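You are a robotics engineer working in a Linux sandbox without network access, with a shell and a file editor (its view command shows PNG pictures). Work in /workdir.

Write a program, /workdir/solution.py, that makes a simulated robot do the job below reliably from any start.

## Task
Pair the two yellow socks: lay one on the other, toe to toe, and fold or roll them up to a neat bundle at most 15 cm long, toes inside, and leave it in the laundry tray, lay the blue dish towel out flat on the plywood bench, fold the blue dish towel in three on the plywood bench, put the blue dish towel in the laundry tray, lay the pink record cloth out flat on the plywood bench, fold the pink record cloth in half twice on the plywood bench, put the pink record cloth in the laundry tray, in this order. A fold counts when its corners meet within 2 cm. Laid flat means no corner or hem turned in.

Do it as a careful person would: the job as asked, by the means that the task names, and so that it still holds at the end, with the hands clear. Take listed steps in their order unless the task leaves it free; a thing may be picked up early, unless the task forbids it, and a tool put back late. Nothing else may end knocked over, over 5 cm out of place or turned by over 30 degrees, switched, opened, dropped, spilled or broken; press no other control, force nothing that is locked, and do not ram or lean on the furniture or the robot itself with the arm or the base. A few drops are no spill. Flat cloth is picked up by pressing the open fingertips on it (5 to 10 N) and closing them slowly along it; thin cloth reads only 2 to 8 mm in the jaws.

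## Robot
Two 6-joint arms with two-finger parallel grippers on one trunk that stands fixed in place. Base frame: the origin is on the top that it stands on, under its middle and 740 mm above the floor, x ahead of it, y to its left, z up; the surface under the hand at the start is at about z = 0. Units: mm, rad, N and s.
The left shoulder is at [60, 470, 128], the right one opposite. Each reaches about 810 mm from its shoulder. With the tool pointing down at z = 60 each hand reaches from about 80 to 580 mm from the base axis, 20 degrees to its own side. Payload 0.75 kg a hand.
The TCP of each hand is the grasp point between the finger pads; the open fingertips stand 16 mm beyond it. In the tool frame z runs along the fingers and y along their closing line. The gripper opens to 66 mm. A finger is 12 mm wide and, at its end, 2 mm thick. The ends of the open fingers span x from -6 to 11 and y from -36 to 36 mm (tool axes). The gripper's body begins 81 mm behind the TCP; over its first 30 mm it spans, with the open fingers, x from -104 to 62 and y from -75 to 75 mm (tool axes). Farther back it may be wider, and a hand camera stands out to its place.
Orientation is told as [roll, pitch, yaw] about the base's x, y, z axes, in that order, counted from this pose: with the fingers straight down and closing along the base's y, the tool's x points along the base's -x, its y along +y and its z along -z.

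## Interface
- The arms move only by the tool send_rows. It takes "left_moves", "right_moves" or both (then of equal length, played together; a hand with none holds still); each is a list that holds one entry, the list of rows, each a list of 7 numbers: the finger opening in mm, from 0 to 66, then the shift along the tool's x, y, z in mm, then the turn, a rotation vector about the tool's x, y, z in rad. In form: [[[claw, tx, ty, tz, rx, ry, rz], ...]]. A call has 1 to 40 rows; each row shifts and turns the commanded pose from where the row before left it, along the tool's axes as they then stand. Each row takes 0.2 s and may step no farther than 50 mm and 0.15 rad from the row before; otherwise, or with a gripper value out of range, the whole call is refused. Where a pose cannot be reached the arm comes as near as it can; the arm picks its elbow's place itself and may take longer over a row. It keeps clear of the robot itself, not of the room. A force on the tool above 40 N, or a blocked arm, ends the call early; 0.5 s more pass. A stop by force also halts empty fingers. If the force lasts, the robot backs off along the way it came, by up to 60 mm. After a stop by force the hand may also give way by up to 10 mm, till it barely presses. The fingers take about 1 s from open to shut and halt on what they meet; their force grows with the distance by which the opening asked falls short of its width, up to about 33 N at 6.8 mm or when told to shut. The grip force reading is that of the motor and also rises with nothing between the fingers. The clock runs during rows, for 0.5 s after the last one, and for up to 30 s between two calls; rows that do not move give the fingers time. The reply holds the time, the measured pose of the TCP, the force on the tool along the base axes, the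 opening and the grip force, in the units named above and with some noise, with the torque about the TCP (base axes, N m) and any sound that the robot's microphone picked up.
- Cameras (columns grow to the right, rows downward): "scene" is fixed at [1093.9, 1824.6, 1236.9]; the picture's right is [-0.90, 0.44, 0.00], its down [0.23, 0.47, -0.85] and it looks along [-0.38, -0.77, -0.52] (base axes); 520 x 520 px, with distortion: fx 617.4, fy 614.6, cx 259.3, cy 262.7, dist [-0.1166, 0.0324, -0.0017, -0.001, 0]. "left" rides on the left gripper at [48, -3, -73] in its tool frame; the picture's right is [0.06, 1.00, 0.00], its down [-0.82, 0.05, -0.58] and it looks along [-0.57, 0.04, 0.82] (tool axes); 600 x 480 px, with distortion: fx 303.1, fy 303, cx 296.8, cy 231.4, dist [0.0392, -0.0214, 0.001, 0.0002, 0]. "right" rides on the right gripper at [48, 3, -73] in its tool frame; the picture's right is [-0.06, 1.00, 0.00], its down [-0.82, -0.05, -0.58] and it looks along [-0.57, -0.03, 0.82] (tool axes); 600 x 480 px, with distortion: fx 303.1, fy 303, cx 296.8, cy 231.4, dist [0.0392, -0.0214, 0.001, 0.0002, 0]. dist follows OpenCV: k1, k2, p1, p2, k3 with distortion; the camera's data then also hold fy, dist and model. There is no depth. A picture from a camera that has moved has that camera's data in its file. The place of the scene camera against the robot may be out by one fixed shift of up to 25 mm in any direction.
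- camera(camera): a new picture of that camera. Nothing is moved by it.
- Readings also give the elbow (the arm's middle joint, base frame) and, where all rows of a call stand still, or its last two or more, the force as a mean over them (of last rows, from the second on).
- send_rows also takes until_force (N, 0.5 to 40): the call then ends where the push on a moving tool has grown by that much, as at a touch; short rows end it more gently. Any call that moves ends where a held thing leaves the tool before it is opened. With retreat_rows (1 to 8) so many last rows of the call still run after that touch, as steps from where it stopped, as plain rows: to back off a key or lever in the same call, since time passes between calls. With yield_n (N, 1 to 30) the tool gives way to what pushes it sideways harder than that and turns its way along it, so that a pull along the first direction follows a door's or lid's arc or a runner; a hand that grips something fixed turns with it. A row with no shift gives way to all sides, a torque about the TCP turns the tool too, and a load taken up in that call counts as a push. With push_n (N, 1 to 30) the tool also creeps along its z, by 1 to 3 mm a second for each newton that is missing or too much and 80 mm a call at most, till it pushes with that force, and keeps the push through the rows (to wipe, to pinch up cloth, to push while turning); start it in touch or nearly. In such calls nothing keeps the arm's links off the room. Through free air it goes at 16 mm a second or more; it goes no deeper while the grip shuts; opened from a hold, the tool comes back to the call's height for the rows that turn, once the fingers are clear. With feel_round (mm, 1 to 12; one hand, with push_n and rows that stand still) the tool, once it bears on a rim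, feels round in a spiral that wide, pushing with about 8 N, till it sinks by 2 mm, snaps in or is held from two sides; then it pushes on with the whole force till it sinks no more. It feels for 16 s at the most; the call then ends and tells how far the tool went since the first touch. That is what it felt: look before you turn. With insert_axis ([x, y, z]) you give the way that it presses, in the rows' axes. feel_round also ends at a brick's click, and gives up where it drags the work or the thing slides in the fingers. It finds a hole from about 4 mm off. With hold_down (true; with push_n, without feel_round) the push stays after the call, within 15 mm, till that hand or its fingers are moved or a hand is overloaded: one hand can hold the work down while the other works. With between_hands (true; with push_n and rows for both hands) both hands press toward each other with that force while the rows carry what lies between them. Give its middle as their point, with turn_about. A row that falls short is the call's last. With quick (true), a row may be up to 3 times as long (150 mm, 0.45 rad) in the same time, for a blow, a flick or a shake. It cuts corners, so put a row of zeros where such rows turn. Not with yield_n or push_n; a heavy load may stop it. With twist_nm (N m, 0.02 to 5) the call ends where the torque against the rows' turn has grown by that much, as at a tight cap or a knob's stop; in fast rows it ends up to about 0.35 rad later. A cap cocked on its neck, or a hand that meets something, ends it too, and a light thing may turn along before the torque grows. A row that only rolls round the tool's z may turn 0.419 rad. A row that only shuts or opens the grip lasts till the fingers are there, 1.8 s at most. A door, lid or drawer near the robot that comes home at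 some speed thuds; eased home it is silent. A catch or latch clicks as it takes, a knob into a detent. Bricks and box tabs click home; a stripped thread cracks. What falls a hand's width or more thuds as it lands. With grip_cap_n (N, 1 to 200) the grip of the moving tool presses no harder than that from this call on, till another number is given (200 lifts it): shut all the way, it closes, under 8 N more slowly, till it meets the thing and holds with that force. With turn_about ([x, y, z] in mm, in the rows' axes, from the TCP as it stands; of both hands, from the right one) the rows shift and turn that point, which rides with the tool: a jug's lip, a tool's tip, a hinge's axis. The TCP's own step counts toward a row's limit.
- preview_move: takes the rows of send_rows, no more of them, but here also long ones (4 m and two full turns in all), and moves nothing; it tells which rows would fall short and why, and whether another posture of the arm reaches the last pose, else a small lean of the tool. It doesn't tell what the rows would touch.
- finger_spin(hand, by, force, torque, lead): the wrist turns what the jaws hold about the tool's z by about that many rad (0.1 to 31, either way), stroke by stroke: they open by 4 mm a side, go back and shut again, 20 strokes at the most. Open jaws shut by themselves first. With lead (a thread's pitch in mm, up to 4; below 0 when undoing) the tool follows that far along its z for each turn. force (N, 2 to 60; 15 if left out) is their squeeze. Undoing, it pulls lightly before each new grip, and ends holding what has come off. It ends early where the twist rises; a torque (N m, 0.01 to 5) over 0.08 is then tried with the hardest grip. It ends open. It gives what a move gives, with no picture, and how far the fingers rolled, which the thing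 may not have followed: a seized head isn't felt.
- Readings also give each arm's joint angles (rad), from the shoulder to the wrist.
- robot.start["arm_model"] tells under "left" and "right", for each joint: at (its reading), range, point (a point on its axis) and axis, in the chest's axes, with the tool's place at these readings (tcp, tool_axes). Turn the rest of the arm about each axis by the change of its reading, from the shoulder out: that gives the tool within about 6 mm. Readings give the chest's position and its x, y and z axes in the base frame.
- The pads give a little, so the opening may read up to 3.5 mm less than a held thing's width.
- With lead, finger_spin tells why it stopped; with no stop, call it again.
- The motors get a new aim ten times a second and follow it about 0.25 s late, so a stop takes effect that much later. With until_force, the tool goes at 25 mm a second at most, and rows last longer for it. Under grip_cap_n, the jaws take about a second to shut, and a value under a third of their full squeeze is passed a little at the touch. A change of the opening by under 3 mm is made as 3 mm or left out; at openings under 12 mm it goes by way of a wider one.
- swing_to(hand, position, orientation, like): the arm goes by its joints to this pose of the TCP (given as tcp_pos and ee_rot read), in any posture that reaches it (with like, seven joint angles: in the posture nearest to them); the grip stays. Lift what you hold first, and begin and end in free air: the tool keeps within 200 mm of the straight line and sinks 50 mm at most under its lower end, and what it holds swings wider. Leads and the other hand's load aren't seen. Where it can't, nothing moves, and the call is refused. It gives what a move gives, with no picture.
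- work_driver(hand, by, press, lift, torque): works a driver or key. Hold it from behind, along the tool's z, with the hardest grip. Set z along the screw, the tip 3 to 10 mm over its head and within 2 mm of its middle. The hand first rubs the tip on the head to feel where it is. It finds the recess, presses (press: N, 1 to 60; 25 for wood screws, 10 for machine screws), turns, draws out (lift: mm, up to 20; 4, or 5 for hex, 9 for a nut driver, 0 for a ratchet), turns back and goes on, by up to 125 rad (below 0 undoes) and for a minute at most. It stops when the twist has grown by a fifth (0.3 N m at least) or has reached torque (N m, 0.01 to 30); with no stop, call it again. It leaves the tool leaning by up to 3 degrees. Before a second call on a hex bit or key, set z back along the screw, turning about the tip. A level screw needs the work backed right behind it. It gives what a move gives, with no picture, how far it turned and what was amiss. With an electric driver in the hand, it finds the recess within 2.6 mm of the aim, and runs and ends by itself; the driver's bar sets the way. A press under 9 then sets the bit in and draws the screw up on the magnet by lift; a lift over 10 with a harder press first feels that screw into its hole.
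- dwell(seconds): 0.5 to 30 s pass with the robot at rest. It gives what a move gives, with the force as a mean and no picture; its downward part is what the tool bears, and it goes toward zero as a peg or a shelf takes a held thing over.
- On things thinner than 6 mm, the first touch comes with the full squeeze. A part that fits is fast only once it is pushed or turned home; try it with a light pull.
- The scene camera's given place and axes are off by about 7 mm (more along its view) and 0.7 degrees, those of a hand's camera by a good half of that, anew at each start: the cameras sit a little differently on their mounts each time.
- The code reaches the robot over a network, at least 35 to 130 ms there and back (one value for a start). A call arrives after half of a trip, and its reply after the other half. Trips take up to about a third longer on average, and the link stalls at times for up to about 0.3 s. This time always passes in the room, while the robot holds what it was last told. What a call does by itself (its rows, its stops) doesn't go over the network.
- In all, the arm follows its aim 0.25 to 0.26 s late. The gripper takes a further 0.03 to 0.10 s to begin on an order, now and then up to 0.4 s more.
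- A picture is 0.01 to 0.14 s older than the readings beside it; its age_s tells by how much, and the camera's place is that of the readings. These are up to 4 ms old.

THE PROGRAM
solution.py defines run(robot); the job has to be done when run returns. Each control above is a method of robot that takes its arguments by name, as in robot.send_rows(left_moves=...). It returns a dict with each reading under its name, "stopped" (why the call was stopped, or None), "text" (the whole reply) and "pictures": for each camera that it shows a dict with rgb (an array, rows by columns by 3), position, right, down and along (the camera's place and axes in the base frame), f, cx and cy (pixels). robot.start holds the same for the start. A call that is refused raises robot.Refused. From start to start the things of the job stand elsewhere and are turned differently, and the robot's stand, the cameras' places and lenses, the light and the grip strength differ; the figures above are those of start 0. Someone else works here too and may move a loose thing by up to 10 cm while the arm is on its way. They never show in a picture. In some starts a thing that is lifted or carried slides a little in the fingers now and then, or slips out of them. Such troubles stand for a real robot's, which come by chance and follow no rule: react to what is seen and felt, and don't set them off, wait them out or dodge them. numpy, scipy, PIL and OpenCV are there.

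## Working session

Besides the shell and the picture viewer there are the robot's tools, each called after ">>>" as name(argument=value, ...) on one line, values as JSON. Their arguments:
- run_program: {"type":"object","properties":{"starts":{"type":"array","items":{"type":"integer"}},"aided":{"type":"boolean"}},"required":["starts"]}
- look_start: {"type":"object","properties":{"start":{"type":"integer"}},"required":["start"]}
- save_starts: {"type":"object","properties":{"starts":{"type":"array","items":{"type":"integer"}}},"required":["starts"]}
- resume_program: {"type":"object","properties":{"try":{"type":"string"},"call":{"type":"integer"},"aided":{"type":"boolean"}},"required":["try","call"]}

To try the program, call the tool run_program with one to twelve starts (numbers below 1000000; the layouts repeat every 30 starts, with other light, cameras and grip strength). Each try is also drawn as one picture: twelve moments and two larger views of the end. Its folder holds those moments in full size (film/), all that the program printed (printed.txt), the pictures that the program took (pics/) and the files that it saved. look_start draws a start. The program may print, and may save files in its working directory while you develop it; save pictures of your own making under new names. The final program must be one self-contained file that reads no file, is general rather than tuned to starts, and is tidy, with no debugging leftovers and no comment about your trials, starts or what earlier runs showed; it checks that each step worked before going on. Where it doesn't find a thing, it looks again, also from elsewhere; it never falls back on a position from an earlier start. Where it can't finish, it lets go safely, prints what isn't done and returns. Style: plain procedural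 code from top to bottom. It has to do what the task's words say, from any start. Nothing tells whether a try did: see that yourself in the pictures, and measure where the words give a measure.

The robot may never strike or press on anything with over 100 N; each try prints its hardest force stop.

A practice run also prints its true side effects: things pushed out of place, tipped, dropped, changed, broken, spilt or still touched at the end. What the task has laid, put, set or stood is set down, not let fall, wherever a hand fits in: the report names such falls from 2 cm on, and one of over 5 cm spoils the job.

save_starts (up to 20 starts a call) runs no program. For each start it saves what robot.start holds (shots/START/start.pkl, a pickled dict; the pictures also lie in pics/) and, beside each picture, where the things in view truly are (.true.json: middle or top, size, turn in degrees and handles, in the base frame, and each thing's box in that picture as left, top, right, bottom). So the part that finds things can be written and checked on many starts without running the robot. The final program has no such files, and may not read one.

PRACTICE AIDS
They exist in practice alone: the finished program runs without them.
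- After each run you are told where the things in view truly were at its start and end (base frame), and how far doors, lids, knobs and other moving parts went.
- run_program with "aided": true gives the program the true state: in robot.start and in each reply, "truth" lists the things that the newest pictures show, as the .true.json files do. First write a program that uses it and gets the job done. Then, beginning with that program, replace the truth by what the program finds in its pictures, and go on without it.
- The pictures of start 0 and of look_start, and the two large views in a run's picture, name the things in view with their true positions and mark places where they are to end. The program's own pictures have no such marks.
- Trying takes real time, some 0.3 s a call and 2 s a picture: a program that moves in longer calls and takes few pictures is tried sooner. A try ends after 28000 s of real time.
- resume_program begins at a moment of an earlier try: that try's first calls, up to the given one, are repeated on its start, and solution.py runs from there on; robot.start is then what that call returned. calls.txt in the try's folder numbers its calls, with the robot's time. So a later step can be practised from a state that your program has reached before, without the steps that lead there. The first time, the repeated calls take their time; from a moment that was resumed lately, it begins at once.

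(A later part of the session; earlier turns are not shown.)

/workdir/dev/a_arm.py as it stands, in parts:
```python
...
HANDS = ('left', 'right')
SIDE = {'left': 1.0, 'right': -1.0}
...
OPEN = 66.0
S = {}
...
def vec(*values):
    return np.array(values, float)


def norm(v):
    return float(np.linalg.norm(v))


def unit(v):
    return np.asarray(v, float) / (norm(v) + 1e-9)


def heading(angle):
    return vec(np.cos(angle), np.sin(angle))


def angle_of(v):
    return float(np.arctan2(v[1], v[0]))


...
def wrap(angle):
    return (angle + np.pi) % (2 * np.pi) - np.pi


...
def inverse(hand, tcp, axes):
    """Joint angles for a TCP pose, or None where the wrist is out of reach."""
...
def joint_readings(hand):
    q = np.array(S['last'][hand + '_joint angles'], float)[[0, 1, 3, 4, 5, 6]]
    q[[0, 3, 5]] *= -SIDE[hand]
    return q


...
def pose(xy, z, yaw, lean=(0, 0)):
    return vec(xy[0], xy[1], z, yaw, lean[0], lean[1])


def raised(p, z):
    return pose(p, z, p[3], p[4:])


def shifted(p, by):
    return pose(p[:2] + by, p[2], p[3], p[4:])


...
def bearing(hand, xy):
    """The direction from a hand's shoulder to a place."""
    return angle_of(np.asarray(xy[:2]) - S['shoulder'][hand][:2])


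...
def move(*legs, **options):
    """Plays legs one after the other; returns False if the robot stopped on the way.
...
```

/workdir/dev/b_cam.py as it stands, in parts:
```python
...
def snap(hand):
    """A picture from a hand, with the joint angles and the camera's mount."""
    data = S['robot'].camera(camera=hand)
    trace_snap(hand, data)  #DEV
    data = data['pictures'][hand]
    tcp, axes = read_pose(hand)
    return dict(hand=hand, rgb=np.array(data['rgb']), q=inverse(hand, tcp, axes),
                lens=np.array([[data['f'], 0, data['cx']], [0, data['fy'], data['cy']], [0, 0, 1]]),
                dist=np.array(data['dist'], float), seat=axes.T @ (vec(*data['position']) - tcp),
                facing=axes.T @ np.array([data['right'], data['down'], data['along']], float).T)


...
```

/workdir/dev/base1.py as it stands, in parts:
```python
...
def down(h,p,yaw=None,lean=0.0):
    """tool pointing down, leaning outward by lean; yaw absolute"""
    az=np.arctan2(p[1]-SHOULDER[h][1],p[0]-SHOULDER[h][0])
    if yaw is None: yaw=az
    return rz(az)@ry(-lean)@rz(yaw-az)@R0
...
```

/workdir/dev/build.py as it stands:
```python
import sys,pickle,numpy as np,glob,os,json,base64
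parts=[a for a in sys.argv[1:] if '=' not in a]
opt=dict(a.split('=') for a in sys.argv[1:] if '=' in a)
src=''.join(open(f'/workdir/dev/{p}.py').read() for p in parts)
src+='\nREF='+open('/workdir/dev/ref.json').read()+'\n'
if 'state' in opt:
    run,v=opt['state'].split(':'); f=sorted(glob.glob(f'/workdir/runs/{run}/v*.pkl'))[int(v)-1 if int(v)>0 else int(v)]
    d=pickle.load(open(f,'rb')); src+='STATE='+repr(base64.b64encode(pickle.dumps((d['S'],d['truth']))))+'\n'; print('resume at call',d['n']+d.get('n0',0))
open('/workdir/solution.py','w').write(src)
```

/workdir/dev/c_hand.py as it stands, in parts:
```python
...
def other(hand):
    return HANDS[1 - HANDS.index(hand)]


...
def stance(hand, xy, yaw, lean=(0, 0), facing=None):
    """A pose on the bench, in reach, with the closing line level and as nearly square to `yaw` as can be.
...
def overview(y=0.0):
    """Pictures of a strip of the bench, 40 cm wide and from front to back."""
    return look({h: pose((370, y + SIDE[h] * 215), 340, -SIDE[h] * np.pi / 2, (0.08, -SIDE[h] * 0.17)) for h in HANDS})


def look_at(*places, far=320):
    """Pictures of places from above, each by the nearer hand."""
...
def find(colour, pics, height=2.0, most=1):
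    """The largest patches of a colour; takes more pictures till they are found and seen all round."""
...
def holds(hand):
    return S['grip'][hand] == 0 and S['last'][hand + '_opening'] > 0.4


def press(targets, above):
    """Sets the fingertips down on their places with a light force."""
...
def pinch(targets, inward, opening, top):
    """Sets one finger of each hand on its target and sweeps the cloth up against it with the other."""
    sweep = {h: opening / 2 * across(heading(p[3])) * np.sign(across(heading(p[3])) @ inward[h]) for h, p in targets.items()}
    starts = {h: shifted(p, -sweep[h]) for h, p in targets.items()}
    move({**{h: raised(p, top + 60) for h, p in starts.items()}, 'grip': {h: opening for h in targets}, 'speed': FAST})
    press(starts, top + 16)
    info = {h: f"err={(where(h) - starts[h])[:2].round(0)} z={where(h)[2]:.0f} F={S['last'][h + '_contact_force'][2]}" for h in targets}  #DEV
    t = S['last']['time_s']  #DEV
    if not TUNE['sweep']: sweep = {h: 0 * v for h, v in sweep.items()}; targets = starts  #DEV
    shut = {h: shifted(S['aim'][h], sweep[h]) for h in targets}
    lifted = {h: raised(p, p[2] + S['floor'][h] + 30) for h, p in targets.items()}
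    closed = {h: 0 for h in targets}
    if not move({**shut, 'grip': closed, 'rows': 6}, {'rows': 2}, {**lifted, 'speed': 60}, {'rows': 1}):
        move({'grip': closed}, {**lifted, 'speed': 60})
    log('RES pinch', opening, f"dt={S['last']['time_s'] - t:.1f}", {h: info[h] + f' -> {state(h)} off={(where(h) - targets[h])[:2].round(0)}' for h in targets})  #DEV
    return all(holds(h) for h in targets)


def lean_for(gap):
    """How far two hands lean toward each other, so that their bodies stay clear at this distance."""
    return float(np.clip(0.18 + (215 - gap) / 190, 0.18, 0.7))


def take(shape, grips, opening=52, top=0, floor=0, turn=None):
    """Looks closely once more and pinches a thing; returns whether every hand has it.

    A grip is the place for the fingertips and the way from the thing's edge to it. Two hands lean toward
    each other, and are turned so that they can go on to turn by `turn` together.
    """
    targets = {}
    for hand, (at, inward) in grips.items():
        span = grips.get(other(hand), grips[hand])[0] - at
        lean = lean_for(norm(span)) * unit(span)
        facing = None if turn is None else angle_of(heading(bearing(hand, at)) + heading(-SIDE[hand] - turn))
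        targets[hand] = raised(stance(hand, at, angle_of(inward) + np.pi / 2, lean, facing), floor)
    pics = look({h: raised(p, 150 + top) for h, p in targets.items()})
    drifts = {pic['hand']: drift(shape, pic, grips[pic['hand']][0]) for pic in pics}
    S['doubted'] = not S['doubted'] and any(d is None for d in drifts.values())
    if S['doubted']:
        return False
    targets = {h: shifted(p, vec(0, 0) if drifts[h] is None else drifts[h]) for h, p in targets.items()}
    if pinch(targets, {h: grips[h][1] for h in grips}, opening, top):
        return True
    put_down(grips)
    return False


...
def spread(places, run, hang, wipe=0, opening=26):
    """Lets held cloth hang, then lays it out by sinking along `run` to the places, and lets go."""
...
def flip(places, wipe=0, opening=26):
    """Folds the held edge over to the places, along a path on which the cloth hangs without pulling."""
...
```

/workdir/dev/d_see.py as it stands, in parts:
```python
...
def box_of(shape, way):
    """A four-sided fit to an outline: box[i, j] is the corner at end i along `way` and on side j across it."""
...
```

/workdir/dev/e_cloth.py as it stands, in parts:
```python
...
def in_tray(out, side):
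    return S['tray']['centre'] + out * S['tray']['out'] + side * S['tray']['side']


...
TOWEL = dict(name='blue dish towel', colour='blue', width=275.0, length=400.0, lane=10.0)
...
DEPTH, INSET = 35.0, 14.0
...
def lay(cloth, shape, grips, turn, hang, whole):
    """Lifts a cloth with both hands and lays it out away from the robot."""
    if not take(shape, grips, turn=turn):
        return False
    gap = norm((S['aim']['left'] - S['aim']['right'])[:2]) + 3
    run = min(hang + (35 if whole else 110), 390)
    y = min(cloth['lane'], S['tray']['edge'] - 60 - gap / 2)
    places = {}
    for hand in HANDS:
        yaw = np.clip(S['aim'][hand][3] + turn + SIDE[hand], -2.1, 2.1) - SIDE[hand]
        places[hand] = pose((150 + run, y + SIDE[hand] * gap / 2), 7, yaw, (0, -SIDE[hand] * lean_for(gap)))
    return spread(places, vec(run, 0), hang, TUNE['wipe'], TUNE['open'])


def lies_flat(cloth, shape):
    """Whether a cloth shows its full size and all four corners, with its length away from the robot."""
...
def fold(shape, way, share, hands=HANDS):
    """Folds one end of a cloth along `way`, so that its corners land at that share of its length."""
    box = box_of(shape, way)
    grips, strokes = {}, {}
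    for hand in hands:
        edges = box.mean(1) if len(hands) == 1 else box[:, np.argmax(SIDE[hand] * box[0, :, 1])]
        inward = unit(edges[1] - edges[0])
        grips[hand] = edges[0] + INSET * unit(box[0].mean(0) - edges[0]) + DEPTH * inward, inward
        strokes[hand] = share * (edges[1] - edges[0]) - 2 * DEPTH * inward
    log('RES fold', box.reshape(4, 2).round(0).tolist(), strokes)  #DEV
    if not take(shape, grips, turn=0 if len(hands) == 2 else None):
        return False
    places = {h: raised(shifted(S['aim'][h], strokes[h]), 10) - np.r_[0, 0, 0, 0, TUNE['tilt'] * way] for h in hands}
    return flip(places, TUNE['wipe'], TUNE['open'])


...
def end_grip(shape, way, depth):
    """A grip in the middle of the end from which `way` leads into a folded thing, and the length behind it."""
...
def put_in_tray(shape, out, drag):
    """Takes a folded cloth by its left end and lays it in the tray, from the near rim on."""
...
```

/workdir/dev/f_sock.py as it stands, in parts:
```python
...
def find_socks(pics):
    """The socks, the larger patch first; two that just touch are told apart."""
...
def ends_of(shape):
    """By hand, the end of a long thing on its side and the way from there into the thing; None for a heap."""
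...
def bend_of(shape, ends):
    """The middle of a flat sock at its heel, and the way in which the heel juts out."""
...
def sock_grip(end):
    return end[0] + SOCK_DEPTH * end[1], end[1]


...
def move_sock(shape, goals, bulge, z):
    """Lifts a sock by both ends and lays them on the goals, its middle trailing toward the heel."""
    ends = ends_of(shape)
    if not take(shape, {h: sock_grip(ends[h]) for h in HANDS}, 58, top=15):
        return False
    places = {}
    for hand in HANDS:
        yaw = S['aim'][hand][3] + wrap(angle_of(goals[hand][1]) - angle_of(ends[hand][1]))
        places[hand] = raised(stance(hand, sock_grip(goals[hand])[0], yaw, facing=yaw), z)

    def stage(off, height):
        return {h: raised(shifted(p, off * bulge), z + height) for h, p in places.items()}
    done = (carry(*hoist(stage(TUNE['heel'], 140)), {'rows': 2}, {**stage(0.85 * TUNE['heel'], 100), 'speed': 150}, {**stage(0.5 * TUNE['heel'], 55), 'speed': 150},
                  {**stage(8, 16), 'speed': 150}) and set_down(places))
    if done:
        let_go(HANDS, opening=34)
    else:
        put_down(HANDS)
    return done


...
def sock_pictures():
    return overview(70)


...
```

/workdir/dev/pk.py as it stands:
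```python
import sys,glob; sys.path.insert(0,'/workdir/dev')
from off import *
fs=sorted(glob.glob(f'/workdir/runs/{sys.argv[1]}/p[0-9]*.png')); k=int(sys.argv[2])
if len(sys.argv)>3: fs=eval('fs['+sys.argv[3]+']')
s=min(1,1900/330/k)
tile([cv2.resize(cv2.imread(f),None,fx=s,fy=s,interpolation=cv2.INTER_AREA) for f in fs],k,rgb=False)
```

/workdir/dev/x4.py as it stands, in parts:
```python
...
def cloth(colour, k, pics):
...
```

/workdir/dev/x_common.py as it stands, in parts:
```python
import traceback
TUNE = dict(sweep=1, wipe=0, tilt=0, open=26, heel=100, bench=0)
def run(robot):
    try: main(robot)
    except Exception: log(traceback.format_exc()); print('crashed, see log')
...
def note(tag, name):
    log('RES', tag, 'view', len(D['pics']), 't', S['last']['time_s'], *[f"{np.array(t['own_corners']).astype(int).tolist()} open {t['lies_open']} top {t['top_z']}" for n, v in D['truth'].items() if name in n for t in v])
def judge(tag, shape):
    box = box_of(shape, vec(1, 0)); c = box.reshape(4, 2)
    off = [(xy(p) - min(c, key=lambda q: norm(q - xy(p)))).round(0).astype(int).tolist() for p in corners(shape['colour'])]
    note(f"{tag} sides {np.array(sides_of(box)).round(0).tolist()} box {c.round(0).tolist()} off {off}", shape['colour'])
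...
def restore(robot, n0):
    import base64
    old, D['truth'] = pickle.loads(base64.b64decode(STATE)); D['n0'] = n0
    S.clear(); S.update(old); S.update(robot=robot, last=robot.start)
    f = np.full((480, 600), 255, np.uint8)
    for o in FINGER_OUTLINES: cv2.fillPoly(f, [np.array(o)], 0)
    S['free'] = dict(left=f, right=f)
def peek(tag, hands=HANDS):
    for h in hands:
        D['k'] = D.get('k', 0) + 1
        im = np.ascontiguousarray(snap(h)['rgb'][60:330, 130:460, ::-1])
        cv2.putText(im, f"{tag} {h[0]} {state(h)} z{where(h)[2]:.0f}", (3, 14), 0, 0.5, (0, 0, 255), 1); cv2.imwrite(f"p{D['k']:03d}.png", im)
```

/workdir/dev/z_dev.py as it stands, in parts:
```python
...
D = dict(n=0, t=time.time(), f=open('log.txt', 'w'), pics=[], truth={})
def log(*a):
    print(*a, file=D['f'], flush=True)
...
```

View /workdir/pics/v.png

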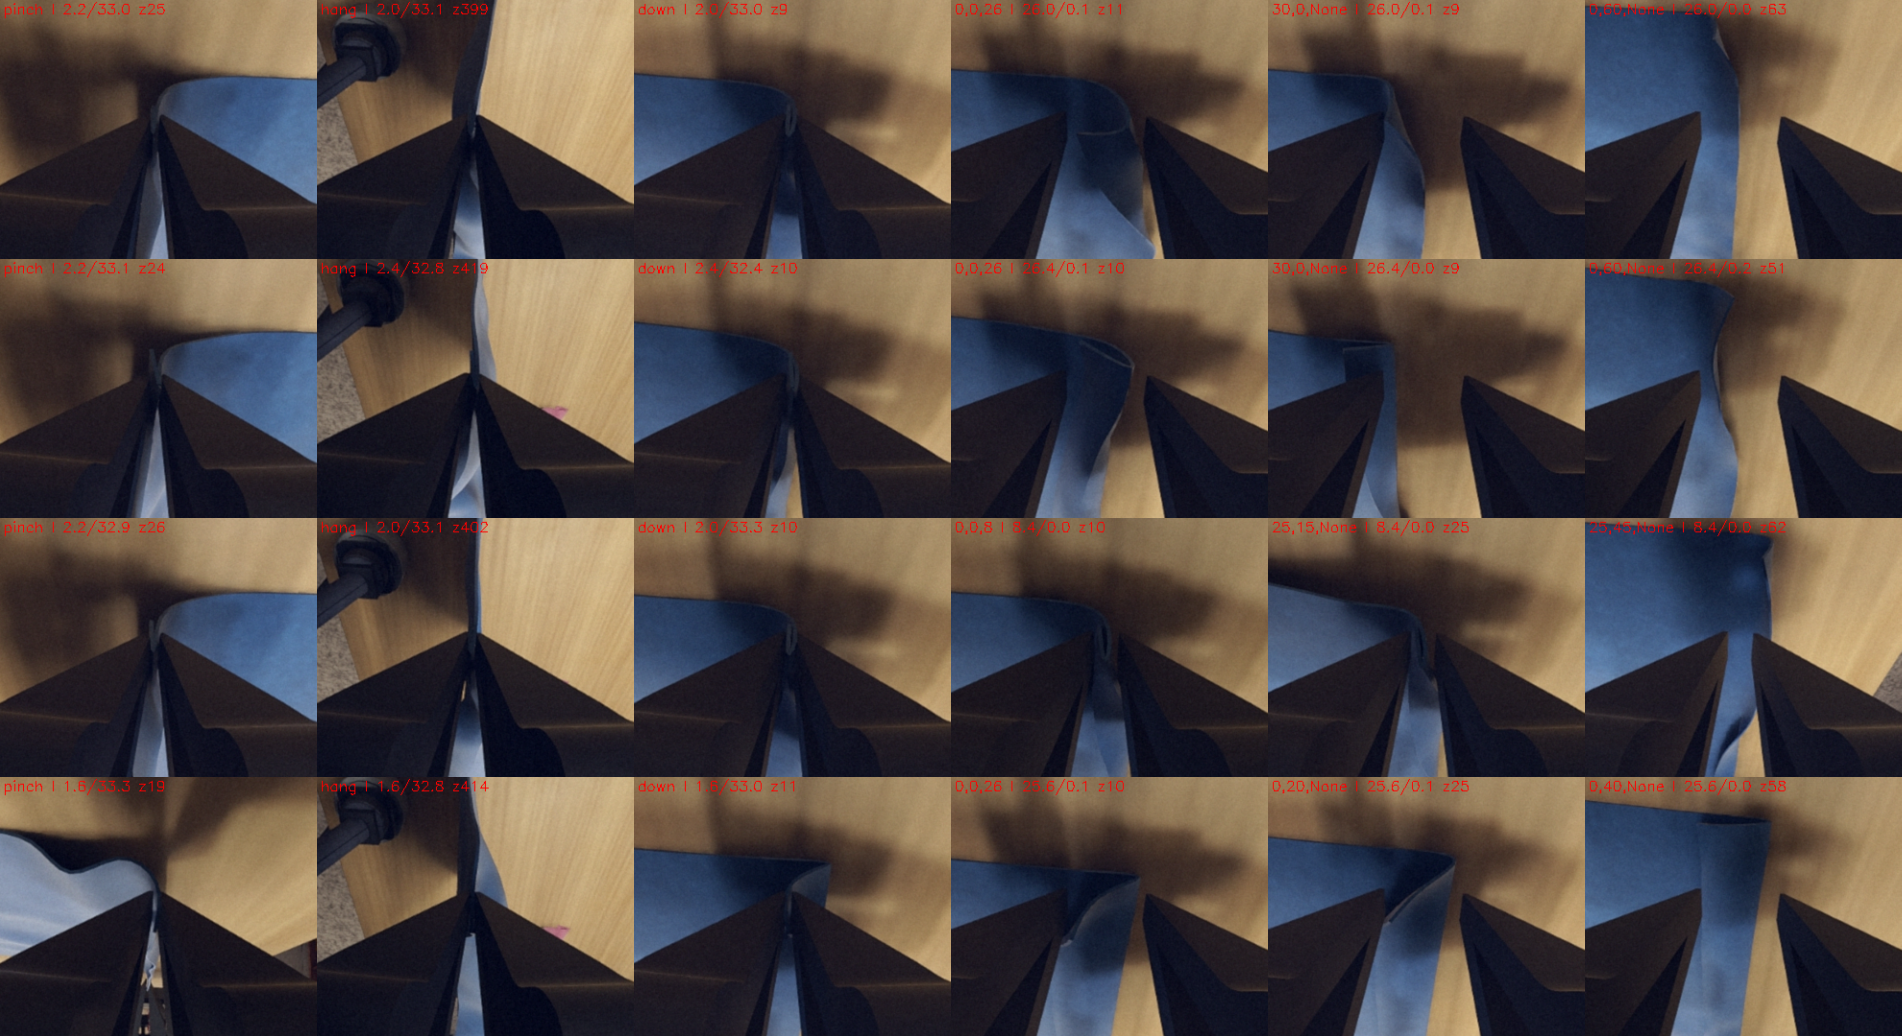

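```bash
cd /workdir && python3 - <<'E'
import re
p='dev/b_cam.py'; s=open(p).read()
s=s.replace("""    return dict(hand=hand, rgb=np.array(data['rgb']), q=inverse(hand, tcp, axes),
""","""    q = inverse(hand, tcp, axes)
    return dict(hand=hand, rgb=np.array(data['rgb']), q=joint_readings(hand) if q is None else q,
""")
open(p,'w').write(s)
p='dev/c_hand.py'; s=open(p).read()
s=s.replace('''def lean_for(gap):''','''def stroke(pins, outward):
    """Pins cloth with one finger of each hand and opens the other outward over it, which lays a curled hem down."""
    pins = {h: p + np.r_[0, 0, 0, 0, TUNE['stilt'] * outward[h]] for h, p in pins.items()}
    move({**{h: raised(p, p[2] + 45) for h, p in pins.items()}, 'grip': {h: 4 for h in pins}, 'speed': 200})
    press(pins, 22)
    peek('pin', list(pins)[:1])  #DEV
    ends = {h: shifted(S['aim'][h], 31 * outward[h]) for h in pins}
    move({**ends, 'grip': {h: OPEN for h in pins}, 'rows': 7}, {'rows': 1})
    peek('stroke', list(pins)[:1])  #DEV
    move({**{h: raised(p, pins[h][2] + 50) for h, p in ends.items()}, 'speed': 150})
    peek('up', list(pins)[:1])  #DEV


def lean_for(gap):''')
open(p,'w').write(s)
p='dev/x_common.py'; s=open(p).read()
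s=s.replace("TUNE = dict(","TUNE = dict(stilt=0.05, peek=1, ").replace("    for h in hands:\n        D['k']","    for h in hands if TUNE['peek'] else ():\n        D['k']")
open(p,'w').write(s)
E
cat > dev/r2.py <<'E'
def relay(cloth, shape, far=0, depth=35, opening=52):
    box = box_of(shape, vec(-1 if far else 1, 0)); grips = {}
    for hand in HANDS:
        edges = box[:, np.argmax(SIDE[hand] * box[0, :, 1])]; inward = unit(edges[1] - edges[0])
        grips[hand] = edges[0] + INSET * unit(box[0].mean(0) - edges[0]) + depth * inward, inward
    if not take(shape, grips, opening, turn=0): return
    gap = norm((S['aim']['left'] - S['aim']['right'])[:2]) + 3; hang = cloth['length'] - depth; run = vec(min(hang + 35, 390), 0)
    places = {h: pose((150 + run[0], 10 + SIDE[h] * gap / 2), 5, -SIDE[h] * np.pi / 2, (0, -SIDE[h] * lean_for(gap))) for h in HANDS}
    spread(places, run, hang)
    after(vec(1, 0))
def after(way, hands=HANDS):
    peek('let go', ['left'])
    stroke({h: raised(shifted(S['aim'][h], -15 * way + vec(0, -SIDE[h] * 6)), 0) for h in hands}, {h: way for h in hands})
def main(robot):
    restore(robot, 0); D['cap'] = 300
    shape = find('blue', overview(10))[0]
    relay(TOWEL, shape)
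    shape = find('blue', overview(10))[0]; note('laid', 'blue'); lies_flat(TOWEL, shape)
    fold(shape, vec(-1, 0), 2 / 3); after(vec(-1, 0))
    shape = find('blue', overview(10), 4.0)[0]; judge('fold 1', shape)
    fold(shape, vec(1, 0), 0.99); after(vec(1, 0))
    shape = find('blue', overview(10), 5.0)[0]; judge('fold 2', shape)
    put_in_tray(shape, -80, True)
    judge('in tray', find('blue', look_at(in_tray(-80, 0)), 9.0)[0])
E
python3 dev/build.py a_arm b_cam d_see c_hand e_cloth f_sock z_dev x_common r2 state=013_start0:20
```

```text
resume at call 104
```

>>> resume_program(try="013_start0", call=104, aided=true)

```text
start 0: the program ran to its end; ended at 250 s after 96 calls; force stops 0; side effects: none; picture: runs/015_start0/film.png
truly, at the start (base frame, mm): wash tray top [488.0, 440.0, 4.0], turned 85.0 degrees; yellow sock middle [526.0, 7.0, 3.0], its own corners (two of the hem, then the upper outer ends) [[625.0, -149.0, 7.0], [449.0, -27.0, 2.0], [474.0, 195.0, 3.0], [548.0, 182.0, 6.0]], the middle of its top edge [546.0, -15.0, 3.0], 100% lying open; yellow sock middle [224.0, 130.0, 14.0], its own corners (two of the hem, then the upper outer ends) [[176.0, 158.0, 8.0], [275.0, 104.0, 1.0], [292.0, 151.0, 2.0], [279.0, 89.0, 13.0]], the middle of its top edge [192.0, 120.0, 22.0], 37% lying open; blue dish towel middle [578.0, -303.0, 24.0], its own corners [[550.0, -447.0, 1.0], [510.0, -336.0, 1.0], [518.0, -180.0, 1.0], [544.0, -315.0, 45.0]], 21% lying open; plywood bench top [310.0, 50.0, 0.0], turned 90.0 degrees; pink record cloth middle [371.0, -283.0, 16.0], its own corners [[416.0, -369.0, 1.0], [390.0, -295.0, 1.0], [405.0, -178.0, 1.0], [388.0, -298.0, 36.0]], 28% lying open; laundry tray middle [488.0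, 440.0, 18.0], turned 85.0 degrees
truly, at the end (base frame, mm): wash tray top [488.0, 440.0, 4.0], turned 85.0 degrees; yellow sock middle [572.0, 501.0, 17.0], its own corners (two of the hem, then the upper outer ends) [[634.0, 480.0, 7.0], [571.0, 488.0, 16.0], [514.0, 529.0, 6.0], [555.0, 524.0, 6.0]], the middle of its top edge [605.0, 526.0, 23.0], 39% lying open; yellow sock middle [579.0, 532.0, 37.0], its own corners (two of the hem, then the upper outer ends) [[531.0, 515.0, 36.0], [613.0, 549.0, 9.0], [578.0, 548.0, 13.0], [621.0, 571.0, 6.0]], the middle of its top edge [570.0, 507.0, 36.0], 29% lying open; blue dish towel middle [410.0, 449.0, 9.0], its own corners [[358.0, 308.0, 10.0], [368.0, 568.0, 7.0], [467.0, 591.0, 5.0], [490.0, 331.0, 17.0]], 36% lying open; plywood bench top [310.0, 50.0, 0.0], turned 90.0 degrees; pink record cloth middle [327.0, -378.0, 13.0], its own corners [[342.0, -492.0, 1.0], [343.0, -402.0, 1.0], [358.0, -253.0, 1.0], [379.0, -379.0, 9.0]], 33% lying open; laundry tray middle [488.0, 440.0, 18.0], turned 85.0 degrees
```

```bash
cd /workdir; d=$(ls -t runs | head -1); echo $d; grep RES runs/$d/log.txt | cut -c1-300; tail -3 runs/$d/log.txt | cut -c1-200; python3 dev/pk.py $d 4; cp pics/v.png pics/w.png; python3 dev/mos.py blue 1.4 box=100,-230,660,630 $d:$(grep -o "view [0-9]*" runs/$d/log.txt | cut -d' ' -f2 | paste -sd,)
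```

```text
015_start0
RES pinch 52 dt=3.2 {'left': 'err=[2. 2.] z=4 F=12.0 -> 2.0/32.4 off=[-2.  6.]', 'right': 'err=[ 2. -0.] z=2 F=15.9 -> 2.0/27.5 off=[-0. -4.]'}
RES laid view 9 t 184.8 [[570, -127, 10], [564, 144, 17], [191, 153, 1], [195, -124, 1]] open 0.97 top 17.0
RES flat? [394.5  393.18] [280.75 282.59] 6.9 1.017
RES fold [[571.0, 152.0], [573.0, -131.0], [178.0, 152.0], [178.0, -129.0]] {'left': array([-192.12,    0.  ]), 'right': array([-193. ,    0.9])}
RES pinch 52 dt=3.2 {'left': 'err=[-1.  1.] z=4 F=9.8 -> 1.6/32.9 off=[-3. -1.]', 'right': 'err=[-0. -0.] z=3 F=11.7 -> 1.8/9.6 off=[-0. -2.]'}
RES flip {'left': array([-1., -0.,  4.]), 'right': array([ 1., -2.,  3.])}
RES fold 1 sides [[251.0, 263.0], [281.0, 289.0]] box [[191.0, -126.0], [179.0, 155.0], [442.0, -126.0], [442.0, 163.0]] off [[-116, 4], [-124, -11], [18, 0], [16, 4]] view 13 t 209.4 [[326, -122, 2], [318, 152, 3], [197, 155, 1], [207, -122, 1]] open 0.62 top 18.0
RES fold [[191.0, -126.0], [179.0, 155.0], [442.0, -126.0], [442.0, 163.0]] {'left': array([189.97,   5.87]), 'right': array([178.49,  -0.  ])}
RES pinch 52 dt=3.0 {'left': 'err=[ 2. -1.] z=4 F=11.8 -> 3.6/12.8 off=[-3.  1.]', 'right': 'err=[2. 0.] z=2 F=14.2 -> 3.6/5.0 off=[-2. -2.]'}
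RES flip {'left': array([2., 0., 6.]), 'right': array([ 2., -0.,  3.])}
RES fold 2 sides [[145.0, 143.0], [289.0, 275.0]] box [[322.0, -129.0], [312.0, 160.0], [466.0, -115.0], [455.0, 160.0]] off [[4, 9], [7, -5], [8, -10], [-27, 13]] view 16 t 230.0 [[326, -120, 3], [319, 155, 7], [463, 150, 14], [439, -102, 29]] open 0.35 top 29.0
RES pinch 56 dt=3.1 {'left': 'err=[-0.  4.] z=3 F=8.5 -> 4.2/11.5 off=[-1.  5.]'}
RES in tray sides [[157.0, 137.0], [275.0, 274.0]] box [[345.0, 309.0], [334.0, 584.0], [501.0, 319.0], [470.0, 592.0]] off [[13, -1], [34, -16], [-3, -1], [-11, 12]] view 21 t 249.5 [[358, 308, 10], [368, 568, 7], [467, 591, 5], [490, 331, 17]] open 0.36 top 29.0
[95] rows=5 t=249.5 real=320  | l [451. 301. 319.] [-0.4 -0.  -0. ] lag[-2. -3. -0.] Fz=-8.6 op=66.0/0.0
[96] cam left
RES in tray sides [[157.0, 137.0], [275.0, 274.0]] box [[345.0, 309.0], [334.0, 584.0], [501.0, 319.0], [470.0, 592.0]] off [[13, -1], [34, -16], [-3, -1], [-11, 12]] view 21 t 249.5 [[358, 308, 10], 
```

View /workdir/pics/w.png

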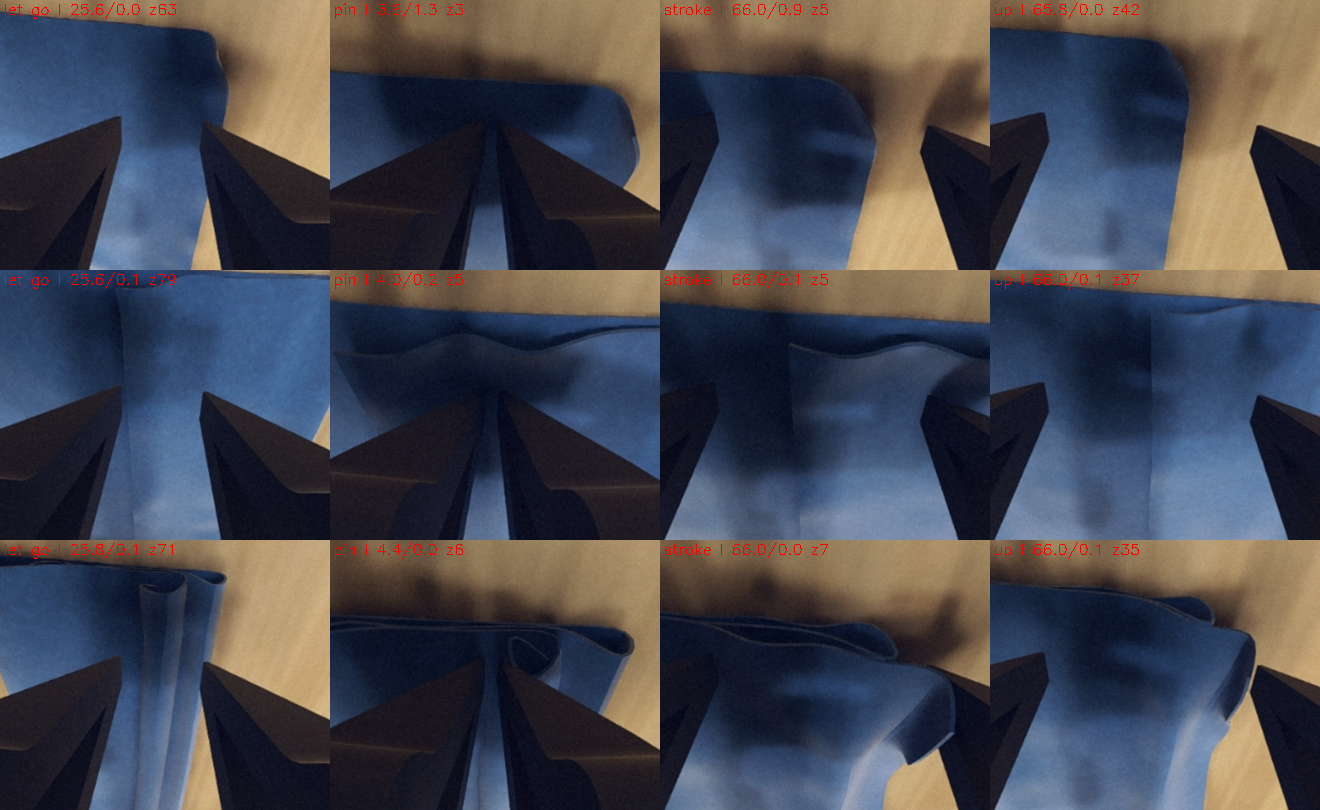

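View /workdir/pics/v.png

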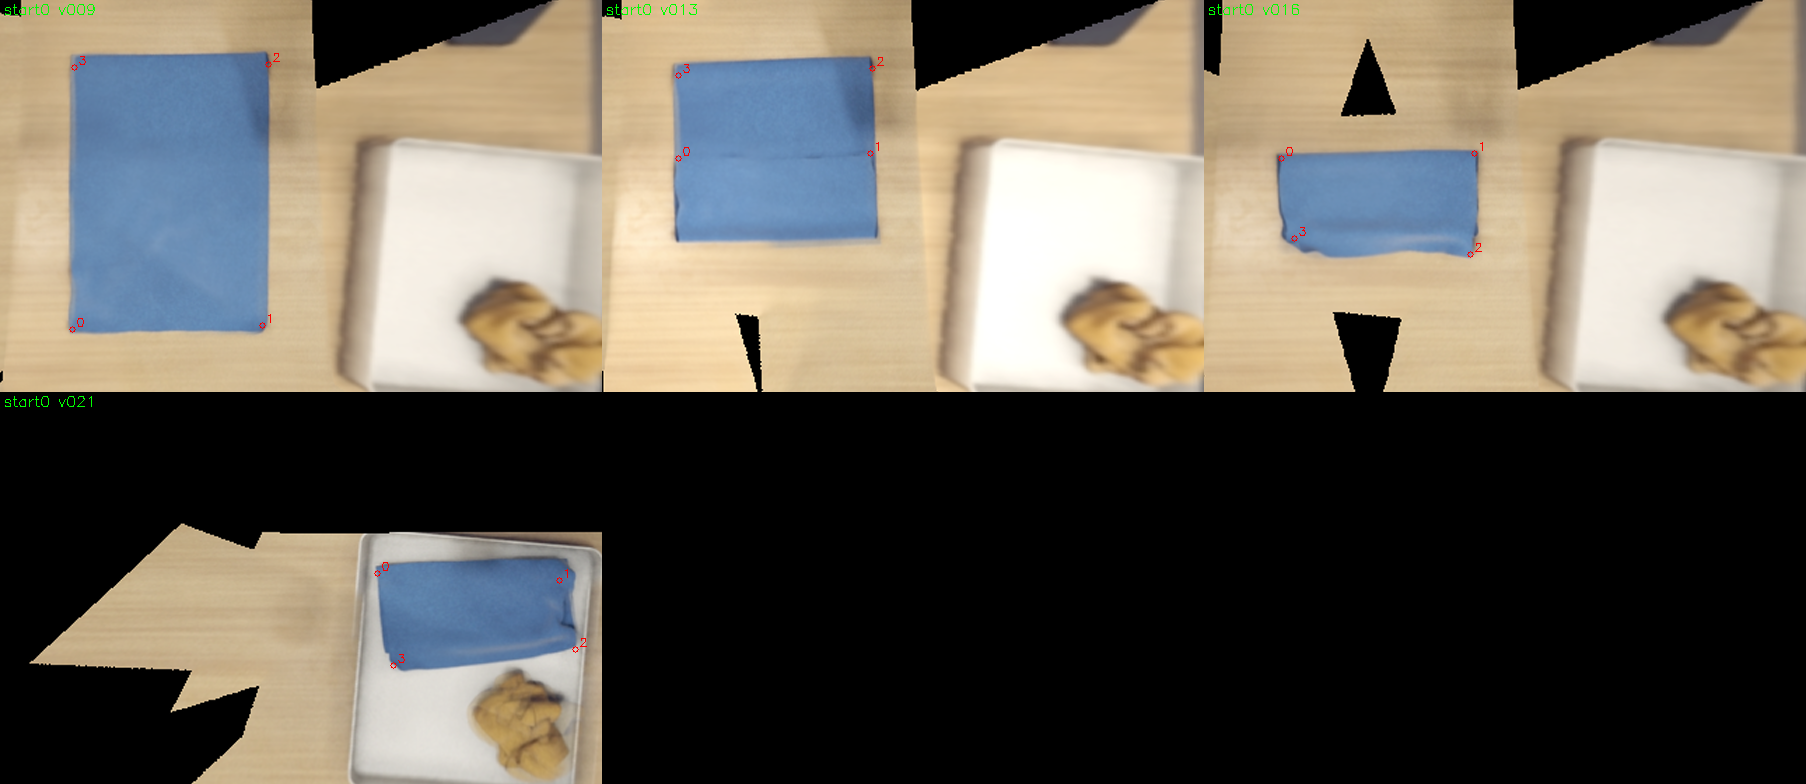

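```bash
cd /workdir && cat dev/t2.py; python3 dev/t2.py pink 013_start1:2,5,9,13,17,20,23,27 013_start10:2,5,11,14,17,21 013_start4:2,6,10 013_start7:2,5,8,12 >/dev/null
```

```text
"""t2.py colour RUN:sel ...: draws the hold that would be chosen"""
import sys; sys.path.insert(0,'/workdir/dev')
from off import *
np.set_printoptions(precision=1,suppress=True)
G=parts('a_arm','b_cam','d_see','c_hand','e_cloth','f_sock'); free(G); G['keep']=lambda*a:0; G['log']=lambda*a:0
col=sys.argv[1]; cloth=G['TOWEL' if col=='blue' else 'RECORD_CLOTH']; ims=[]
for a in sys.argv[2:]:
    run,sel=a.split(':'); fs=sorted(glob.glob(f'/workdir/runs/{run}/v*.pkl'))
    for i in sel.split(','):
        if int(i)>len(fs): continue
        d=load(G,fs[int(i)-1]); m=mosaic(G,d['pics']); x=G['patches'](d['pics'],col)[0]
        cv2.polylines(m,[px(G,x['line'])],True,(255,255,255),1)
        for c in G['corners_of'](x): cv2.putText(m,f"{c['flaw']:.1f}",px(G,c['at']).tolist(),0,0.35,(0,0,0),1)
        h=G['best_hold'](cloth,x,[])
        if h:
            for k,(at,n) in h[0].items(): cv2.line(m,px(G,at).tolist(),px(G,at-35*n).tolist(),(0,255,0) if k=='left' else (255,0,0),2)
        m=np.ascontiguousarray(m[60:360,130:440]); cv2.putText(m,f"{run[4:]} {i} {x['area']/cloth['width']/cloth['length']:.2f} {min([o[0] for o in G['holds_on'](cloth,x)],default=0):.1f} {G['lies_flat'](cloth,x)}",(3,14),0,0.45,(0,255,0),1); ims.append(m)
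tile(ims,6)
```

View /workdir/pics/v.png

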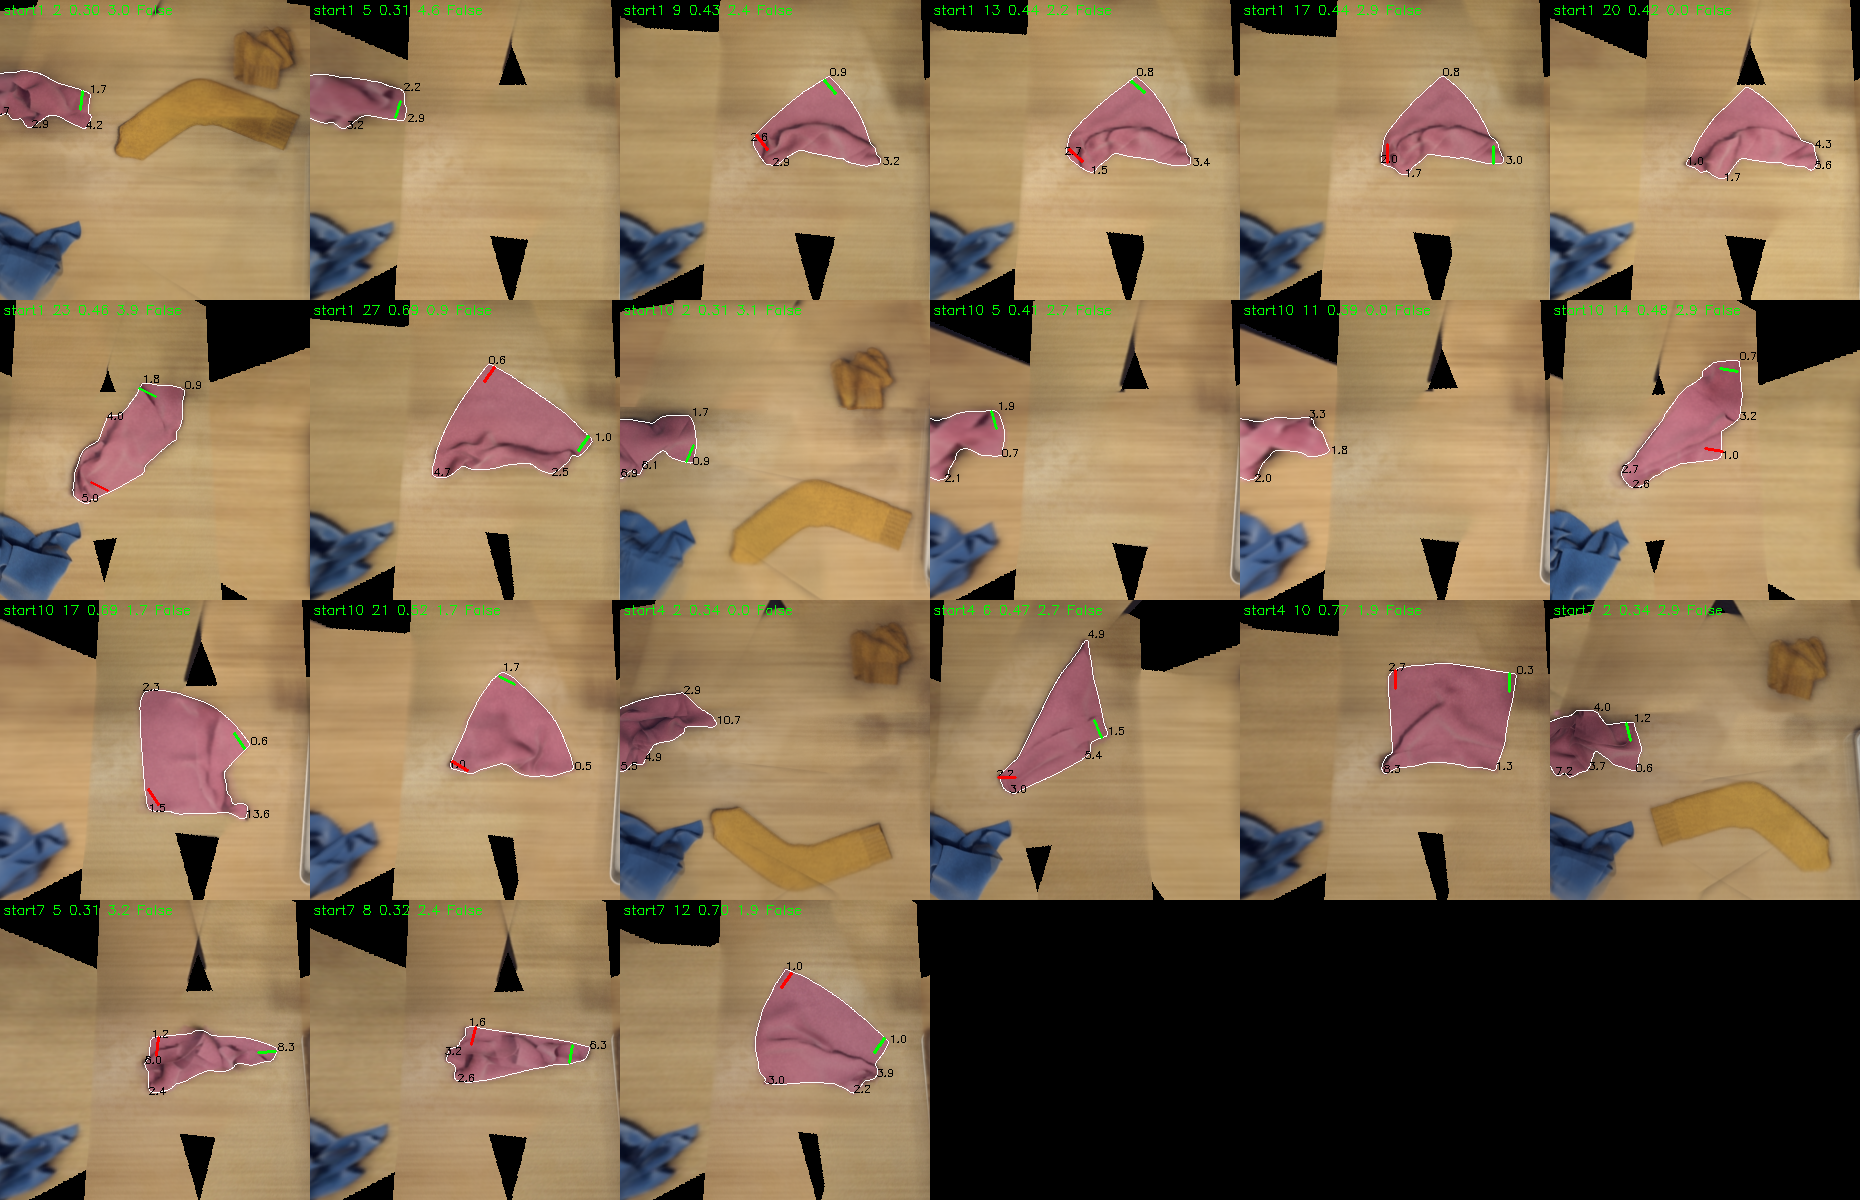

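```bash
cd /workdir && python3 - <<'E'
p='dev/c_hand.py'; s=open(p).read()
s=s.replace("def take(shape, grips, opening=52, top=0, floor=0, turn=None):","def take(shape, grips, opening=52, top=0, floor=0, facing=None, tilt=0.0):")
s=s.replace("""    A grip is the place for the fingertips and the way from the thing's edge to it. Two hands lean toward
    each other, and are turned so that they can go on to turn by `turn` together.
""","""    A grip is the place for the fingertips and the way from the thing's edge to it. Two hands lean toward
    each other. A tilt brings the outer finger down to the bench while the inner one stands on a pile.
""")
s=s.replace("""        facing = None if turn is None else angle_of(heading(bearing(hand, at)) + heading(-SIDE[hand] - turn))
        targets[hand] = raised(stance(hand, at, angle_of(inward) + np.pi / 2, lean, facing), floor)
""","""        targets[hand] = raised(stance(hand, at, angle_of(inward) + np.pi / 2, lean, facing and facing[hand]), floor)
        targets[hand][4:] += tilt * inward
""")
s=s.replace('''def take(shape''','''def facing_for(grips, turn):
    """Which way two hands should face, so that they can go on to turn together by so much."""
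    return {h: angle_of(heading(bearing(h, at)) + heading(-SIDE[h] - turn)) for h, (at, inward) in grips.items()}


def take(shape''')
s=s.replace("""    shut = {h: shifted(S['aim'][h], sweep[h]) for h in targets}
""","""    if TUNE['peek'] > 1: peek('press', list(targets)[:1])  #DEV
    shut = {h: shifted(S['aim'][h], sweep[h]) for h in targets}
""").replace("""    return all(holds(h) for h in targets)
""","""    if TUNE['peek'] > 1: peek('pinched', list(targets)[:1])  #DEV
    return all(holds(h) for h in targets)
""")
open(p,'w').write(s)
p='dev/e_cloth.py'; s=open(p).read()
s=s.replace("take(shape, grips, turn=turn)","take(shape, grips, facing=facing_for(grips, turn))").replace("take(shape, grips, turn=0 if len(hands) == 2 else None)","take(shape, grips, facing=facing_for(grips, 0) if len(hands) == 2 else None)")
open(p,'w').write(s)
p='dev/r2.py'; s=open(p).read()
s=s.replace("turn=0)","facing=facing_for(grips, 0))"); open(p,'w').write(s)
p='dev/f_sock.py'; s=open(p).read()
s=s.replace('''    ends = ends_of(shape)
    if not take(shape, {h: sock_grip(ends[h]) for h in HANDS}, 58, top=15):
        return False
    places = {}
    for hand in HANDS:
        yaw = S['aim'][hand][3] + wrap(angle_of(goals[hand][1]) - angle_of(ends[hand][1]))
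''','''    ends = ends_of(shape)
    over = np.pi * np.sign(bulge[0]) * (bend_of(shape, ends)[1] @ bulge < 0)
    turns = {h: wrap(angle_of(goals[h][1]) - angle_of(ends[h][1])) - SIDE[h] * over for h in HANDS}
    facing = {h: -SIDE[h] * np.pi / 2 - turns[h] / 2 for h in HANDS} if over else None
    if not take(shape, {h: sock_grip(ends[h]) for h in HANDS}, 58, top=15, facing=facing):
        return False
    places = {}
    for hand in HANDS:
        yaw = S['aim'][hand][3] + turns[hand]
''')
open(p,'w').write(s)
E
cat > dev/r3.py <<'E'
def shot(tag, z=10.0):
    s = find('yellow', overview(), z)[0]; note(f"{tag} {np.round(cv2.minAreaRect(s['line'].astype(np.float32))[1])}", 'sock'); return s
def main(robot):
    restore(robot, 0); D['cap'] = 200; toe = 'right'; TUNE['peek'] = 2
    second, base = sorted(find_socks(sock_pictures()), key=lambda s: s['centre'][0])
    goals = ends_of(base); bend, bulge = bend_of(base, goals)
    move_sock(second, goals, bulge, 12)
    shot('paired')
    stroke({h: raised(shifted(stance(h, goals[h][0] + 55 * goals[h][1], angle_of(goals[h][1]) + np.pi / 2), 0), 5) for h in HANDS}, {h: -goals[h][1] for h in HANDS})
    pair = shot('stroked'); ends = ends_of(pair)
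    grip = ends[toe][0] + 46 * ends[toe][1], ends[toe][1]
    leg = unit(ends[other(toe)][0] - bend)
    if take(pair, {toe: grip}, 64, top=15, tilt=0.07):
        yaw = S['aim'][toe][3] + wrap(angle_of(leg) - angle_of(grip[1]))
        flip({toe: raised(stance(toe, ends[other(toe)][0] - (46 + 40) * leg, yaw, facing=yaw), 20)}, 0, 40)
    strip = shot('foot folded', 14.0)
    grip, behind = end_grip(strip, -leg, 46)
    if take(strip, {'left': grip}, 64, top=25, tilt=0.07):
        flip({'left': raised(shifted(S['aim']['left'], (behind - 46 - 5) * grip[1]), 30)}, 0, 40)
    shot('bundle', 25.0)
E
python3 dev/build.py a_arm b_cam d_see c_hand e_cloth f_sock z_dev x_common r3 state=013_start2:13
cat > dev/res.sh <<'E'
#!/bin/bash
# res.sh NAME BOX SCALE COLS : shows the newest run
cd /workdir; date; d=${5:-$(ls -t runs | head -1)}; echo $d; grep RES runs/$d/log.txt | cut -c1-330; tail -3 runs/$d/log.txt | cut -c1-200
python3 dev/pk.py $d ${4:-6} 2>/dev/null && cp pics/v.png pics/w.png
python3 dev/mos.py "$1" $3 box=$2 $d:$(grep -o "view [0-9]*" runs/$d/log.txt | cut -d' ' -f2 | uniq | paste -sd,)
python3 - <<P
import cv2,numpy as np,glob
a=cv2.imread('pics/v.png')
if glob.glob('runs/$d/p[0-9]*.png'):
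    b=cv2.imread('pics/w.png'); w=max(a.shape[1],b.shape[1])
    cv2.imwrite('pics/v.png',np.vstack([np.pad(i,((0,0),(0,w-i.shape[1]),(0,0))) for i in (b,a)]))
P
E
chmod +x dev/res.sh
```

```text
resume at call 61
```

>>> resume_program(try="013_start2", call=61, aided=true)

```text
start 2: the program ran to its end; ended at 129 s after 62 calls; force stops 0; side effects: none; picture: runs/016_start2/film.png
truly, at the start (base frame, mm): wash tray top [403.0, 449.0, 4.0], turned 88.0 degrees; yellow sock middle [574.0, 43.0, 3.0], its own corners (two of the hem, then the upper outer ends) [[477.0, -115.0, 6.0], [652.0, 10.0, 2.0], [621.0, 232.0, 3.0], [547.0, 217.0, 6.0]], the middle of its top edge [555.0, 20.0, 2.0], 100% lying open; yellow sock middle [216.0, 204.0, 14.0], its own corners (two of the hem, then the upper outer ends) [[177.0, 242.0, 8.0], [259.0, 167.0, 1.0], [287.0, 208.0, 2.0], [260.0, 151.0, 13.0]], the middle of its top edge [182.0, 202.0, 22.0], 38% lying open; blue dish towel middle [578.0, -303.0, 24.0], its own corners [[550.0, -447.0, 1.0], [510.0, -336.0, 1.0], [518.0, -180.0, 1.0], [544.0, -315.0, 45.0]], 21% lying open; plywood bench top [310.0, 50.0, 0.0], turned 90.0 degrees; pink record cloth middle [297.0, -268.0, 14.0], its own corners [[346.0, -355.0, 1.0], [317.0, -284.0, 1.0], [329.0, -150.0, 1.0], [301.0, -263.0, 36.0]], 27% lying open; laundry tray middle [403.0, 449.0, 18.0], turned 88.0 degrees
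truly, at the end (base frame, mm): wash tray top [403.0, 449.0, 4.0], turned 88.0 degrees; yellow sock middle [382.0, 10.0, 19.0], its own corners (two of the hem, then the upper outer ends) [[370.0, 10.0, 20.0], [452.0, -44.0, 3.0], [395.0, 24.0, 59.0], [374.0, 10.0, 54.0]], the middle of its top edge [358.0, -49.0, 16.0], 40% lying open; yellow sock middle [385.0, 12.0, 19.0], its own corners (two of the hem, then the upper outer ends) [[390.0, 4.0, 24.0], [427.0, -29.0, 5.0], [414.0, -9.0, 36.0], [356.0, -11.0, 30.0]], the middle of its top edge [356.0, -41.0, 16.0], 32% lying open; blue dish towel middle [578.0, -303.0, 24.0], its own corners [[550.0, -447.0, 1.0], [510.0, -336.0, 1.0], [518.0, -180.0, 1.0], [544.0, -315.0, 45.0]], 21% lying open; plywood bench top [310.0, 50.0, 0.0], turned 90.0 degrees; pink record cloth middle [286.0, -397.0, 10.0], its own corners [[352.0, -435.0, 1.0], [331.0, -410.0, 1.0], [324.0, -281.0, 3.0], [279.0, -396.0, 17.0]], 31% lying open; laundry tray middle [403.0, 449.0, 18.0], turned 88.0 degrees
```

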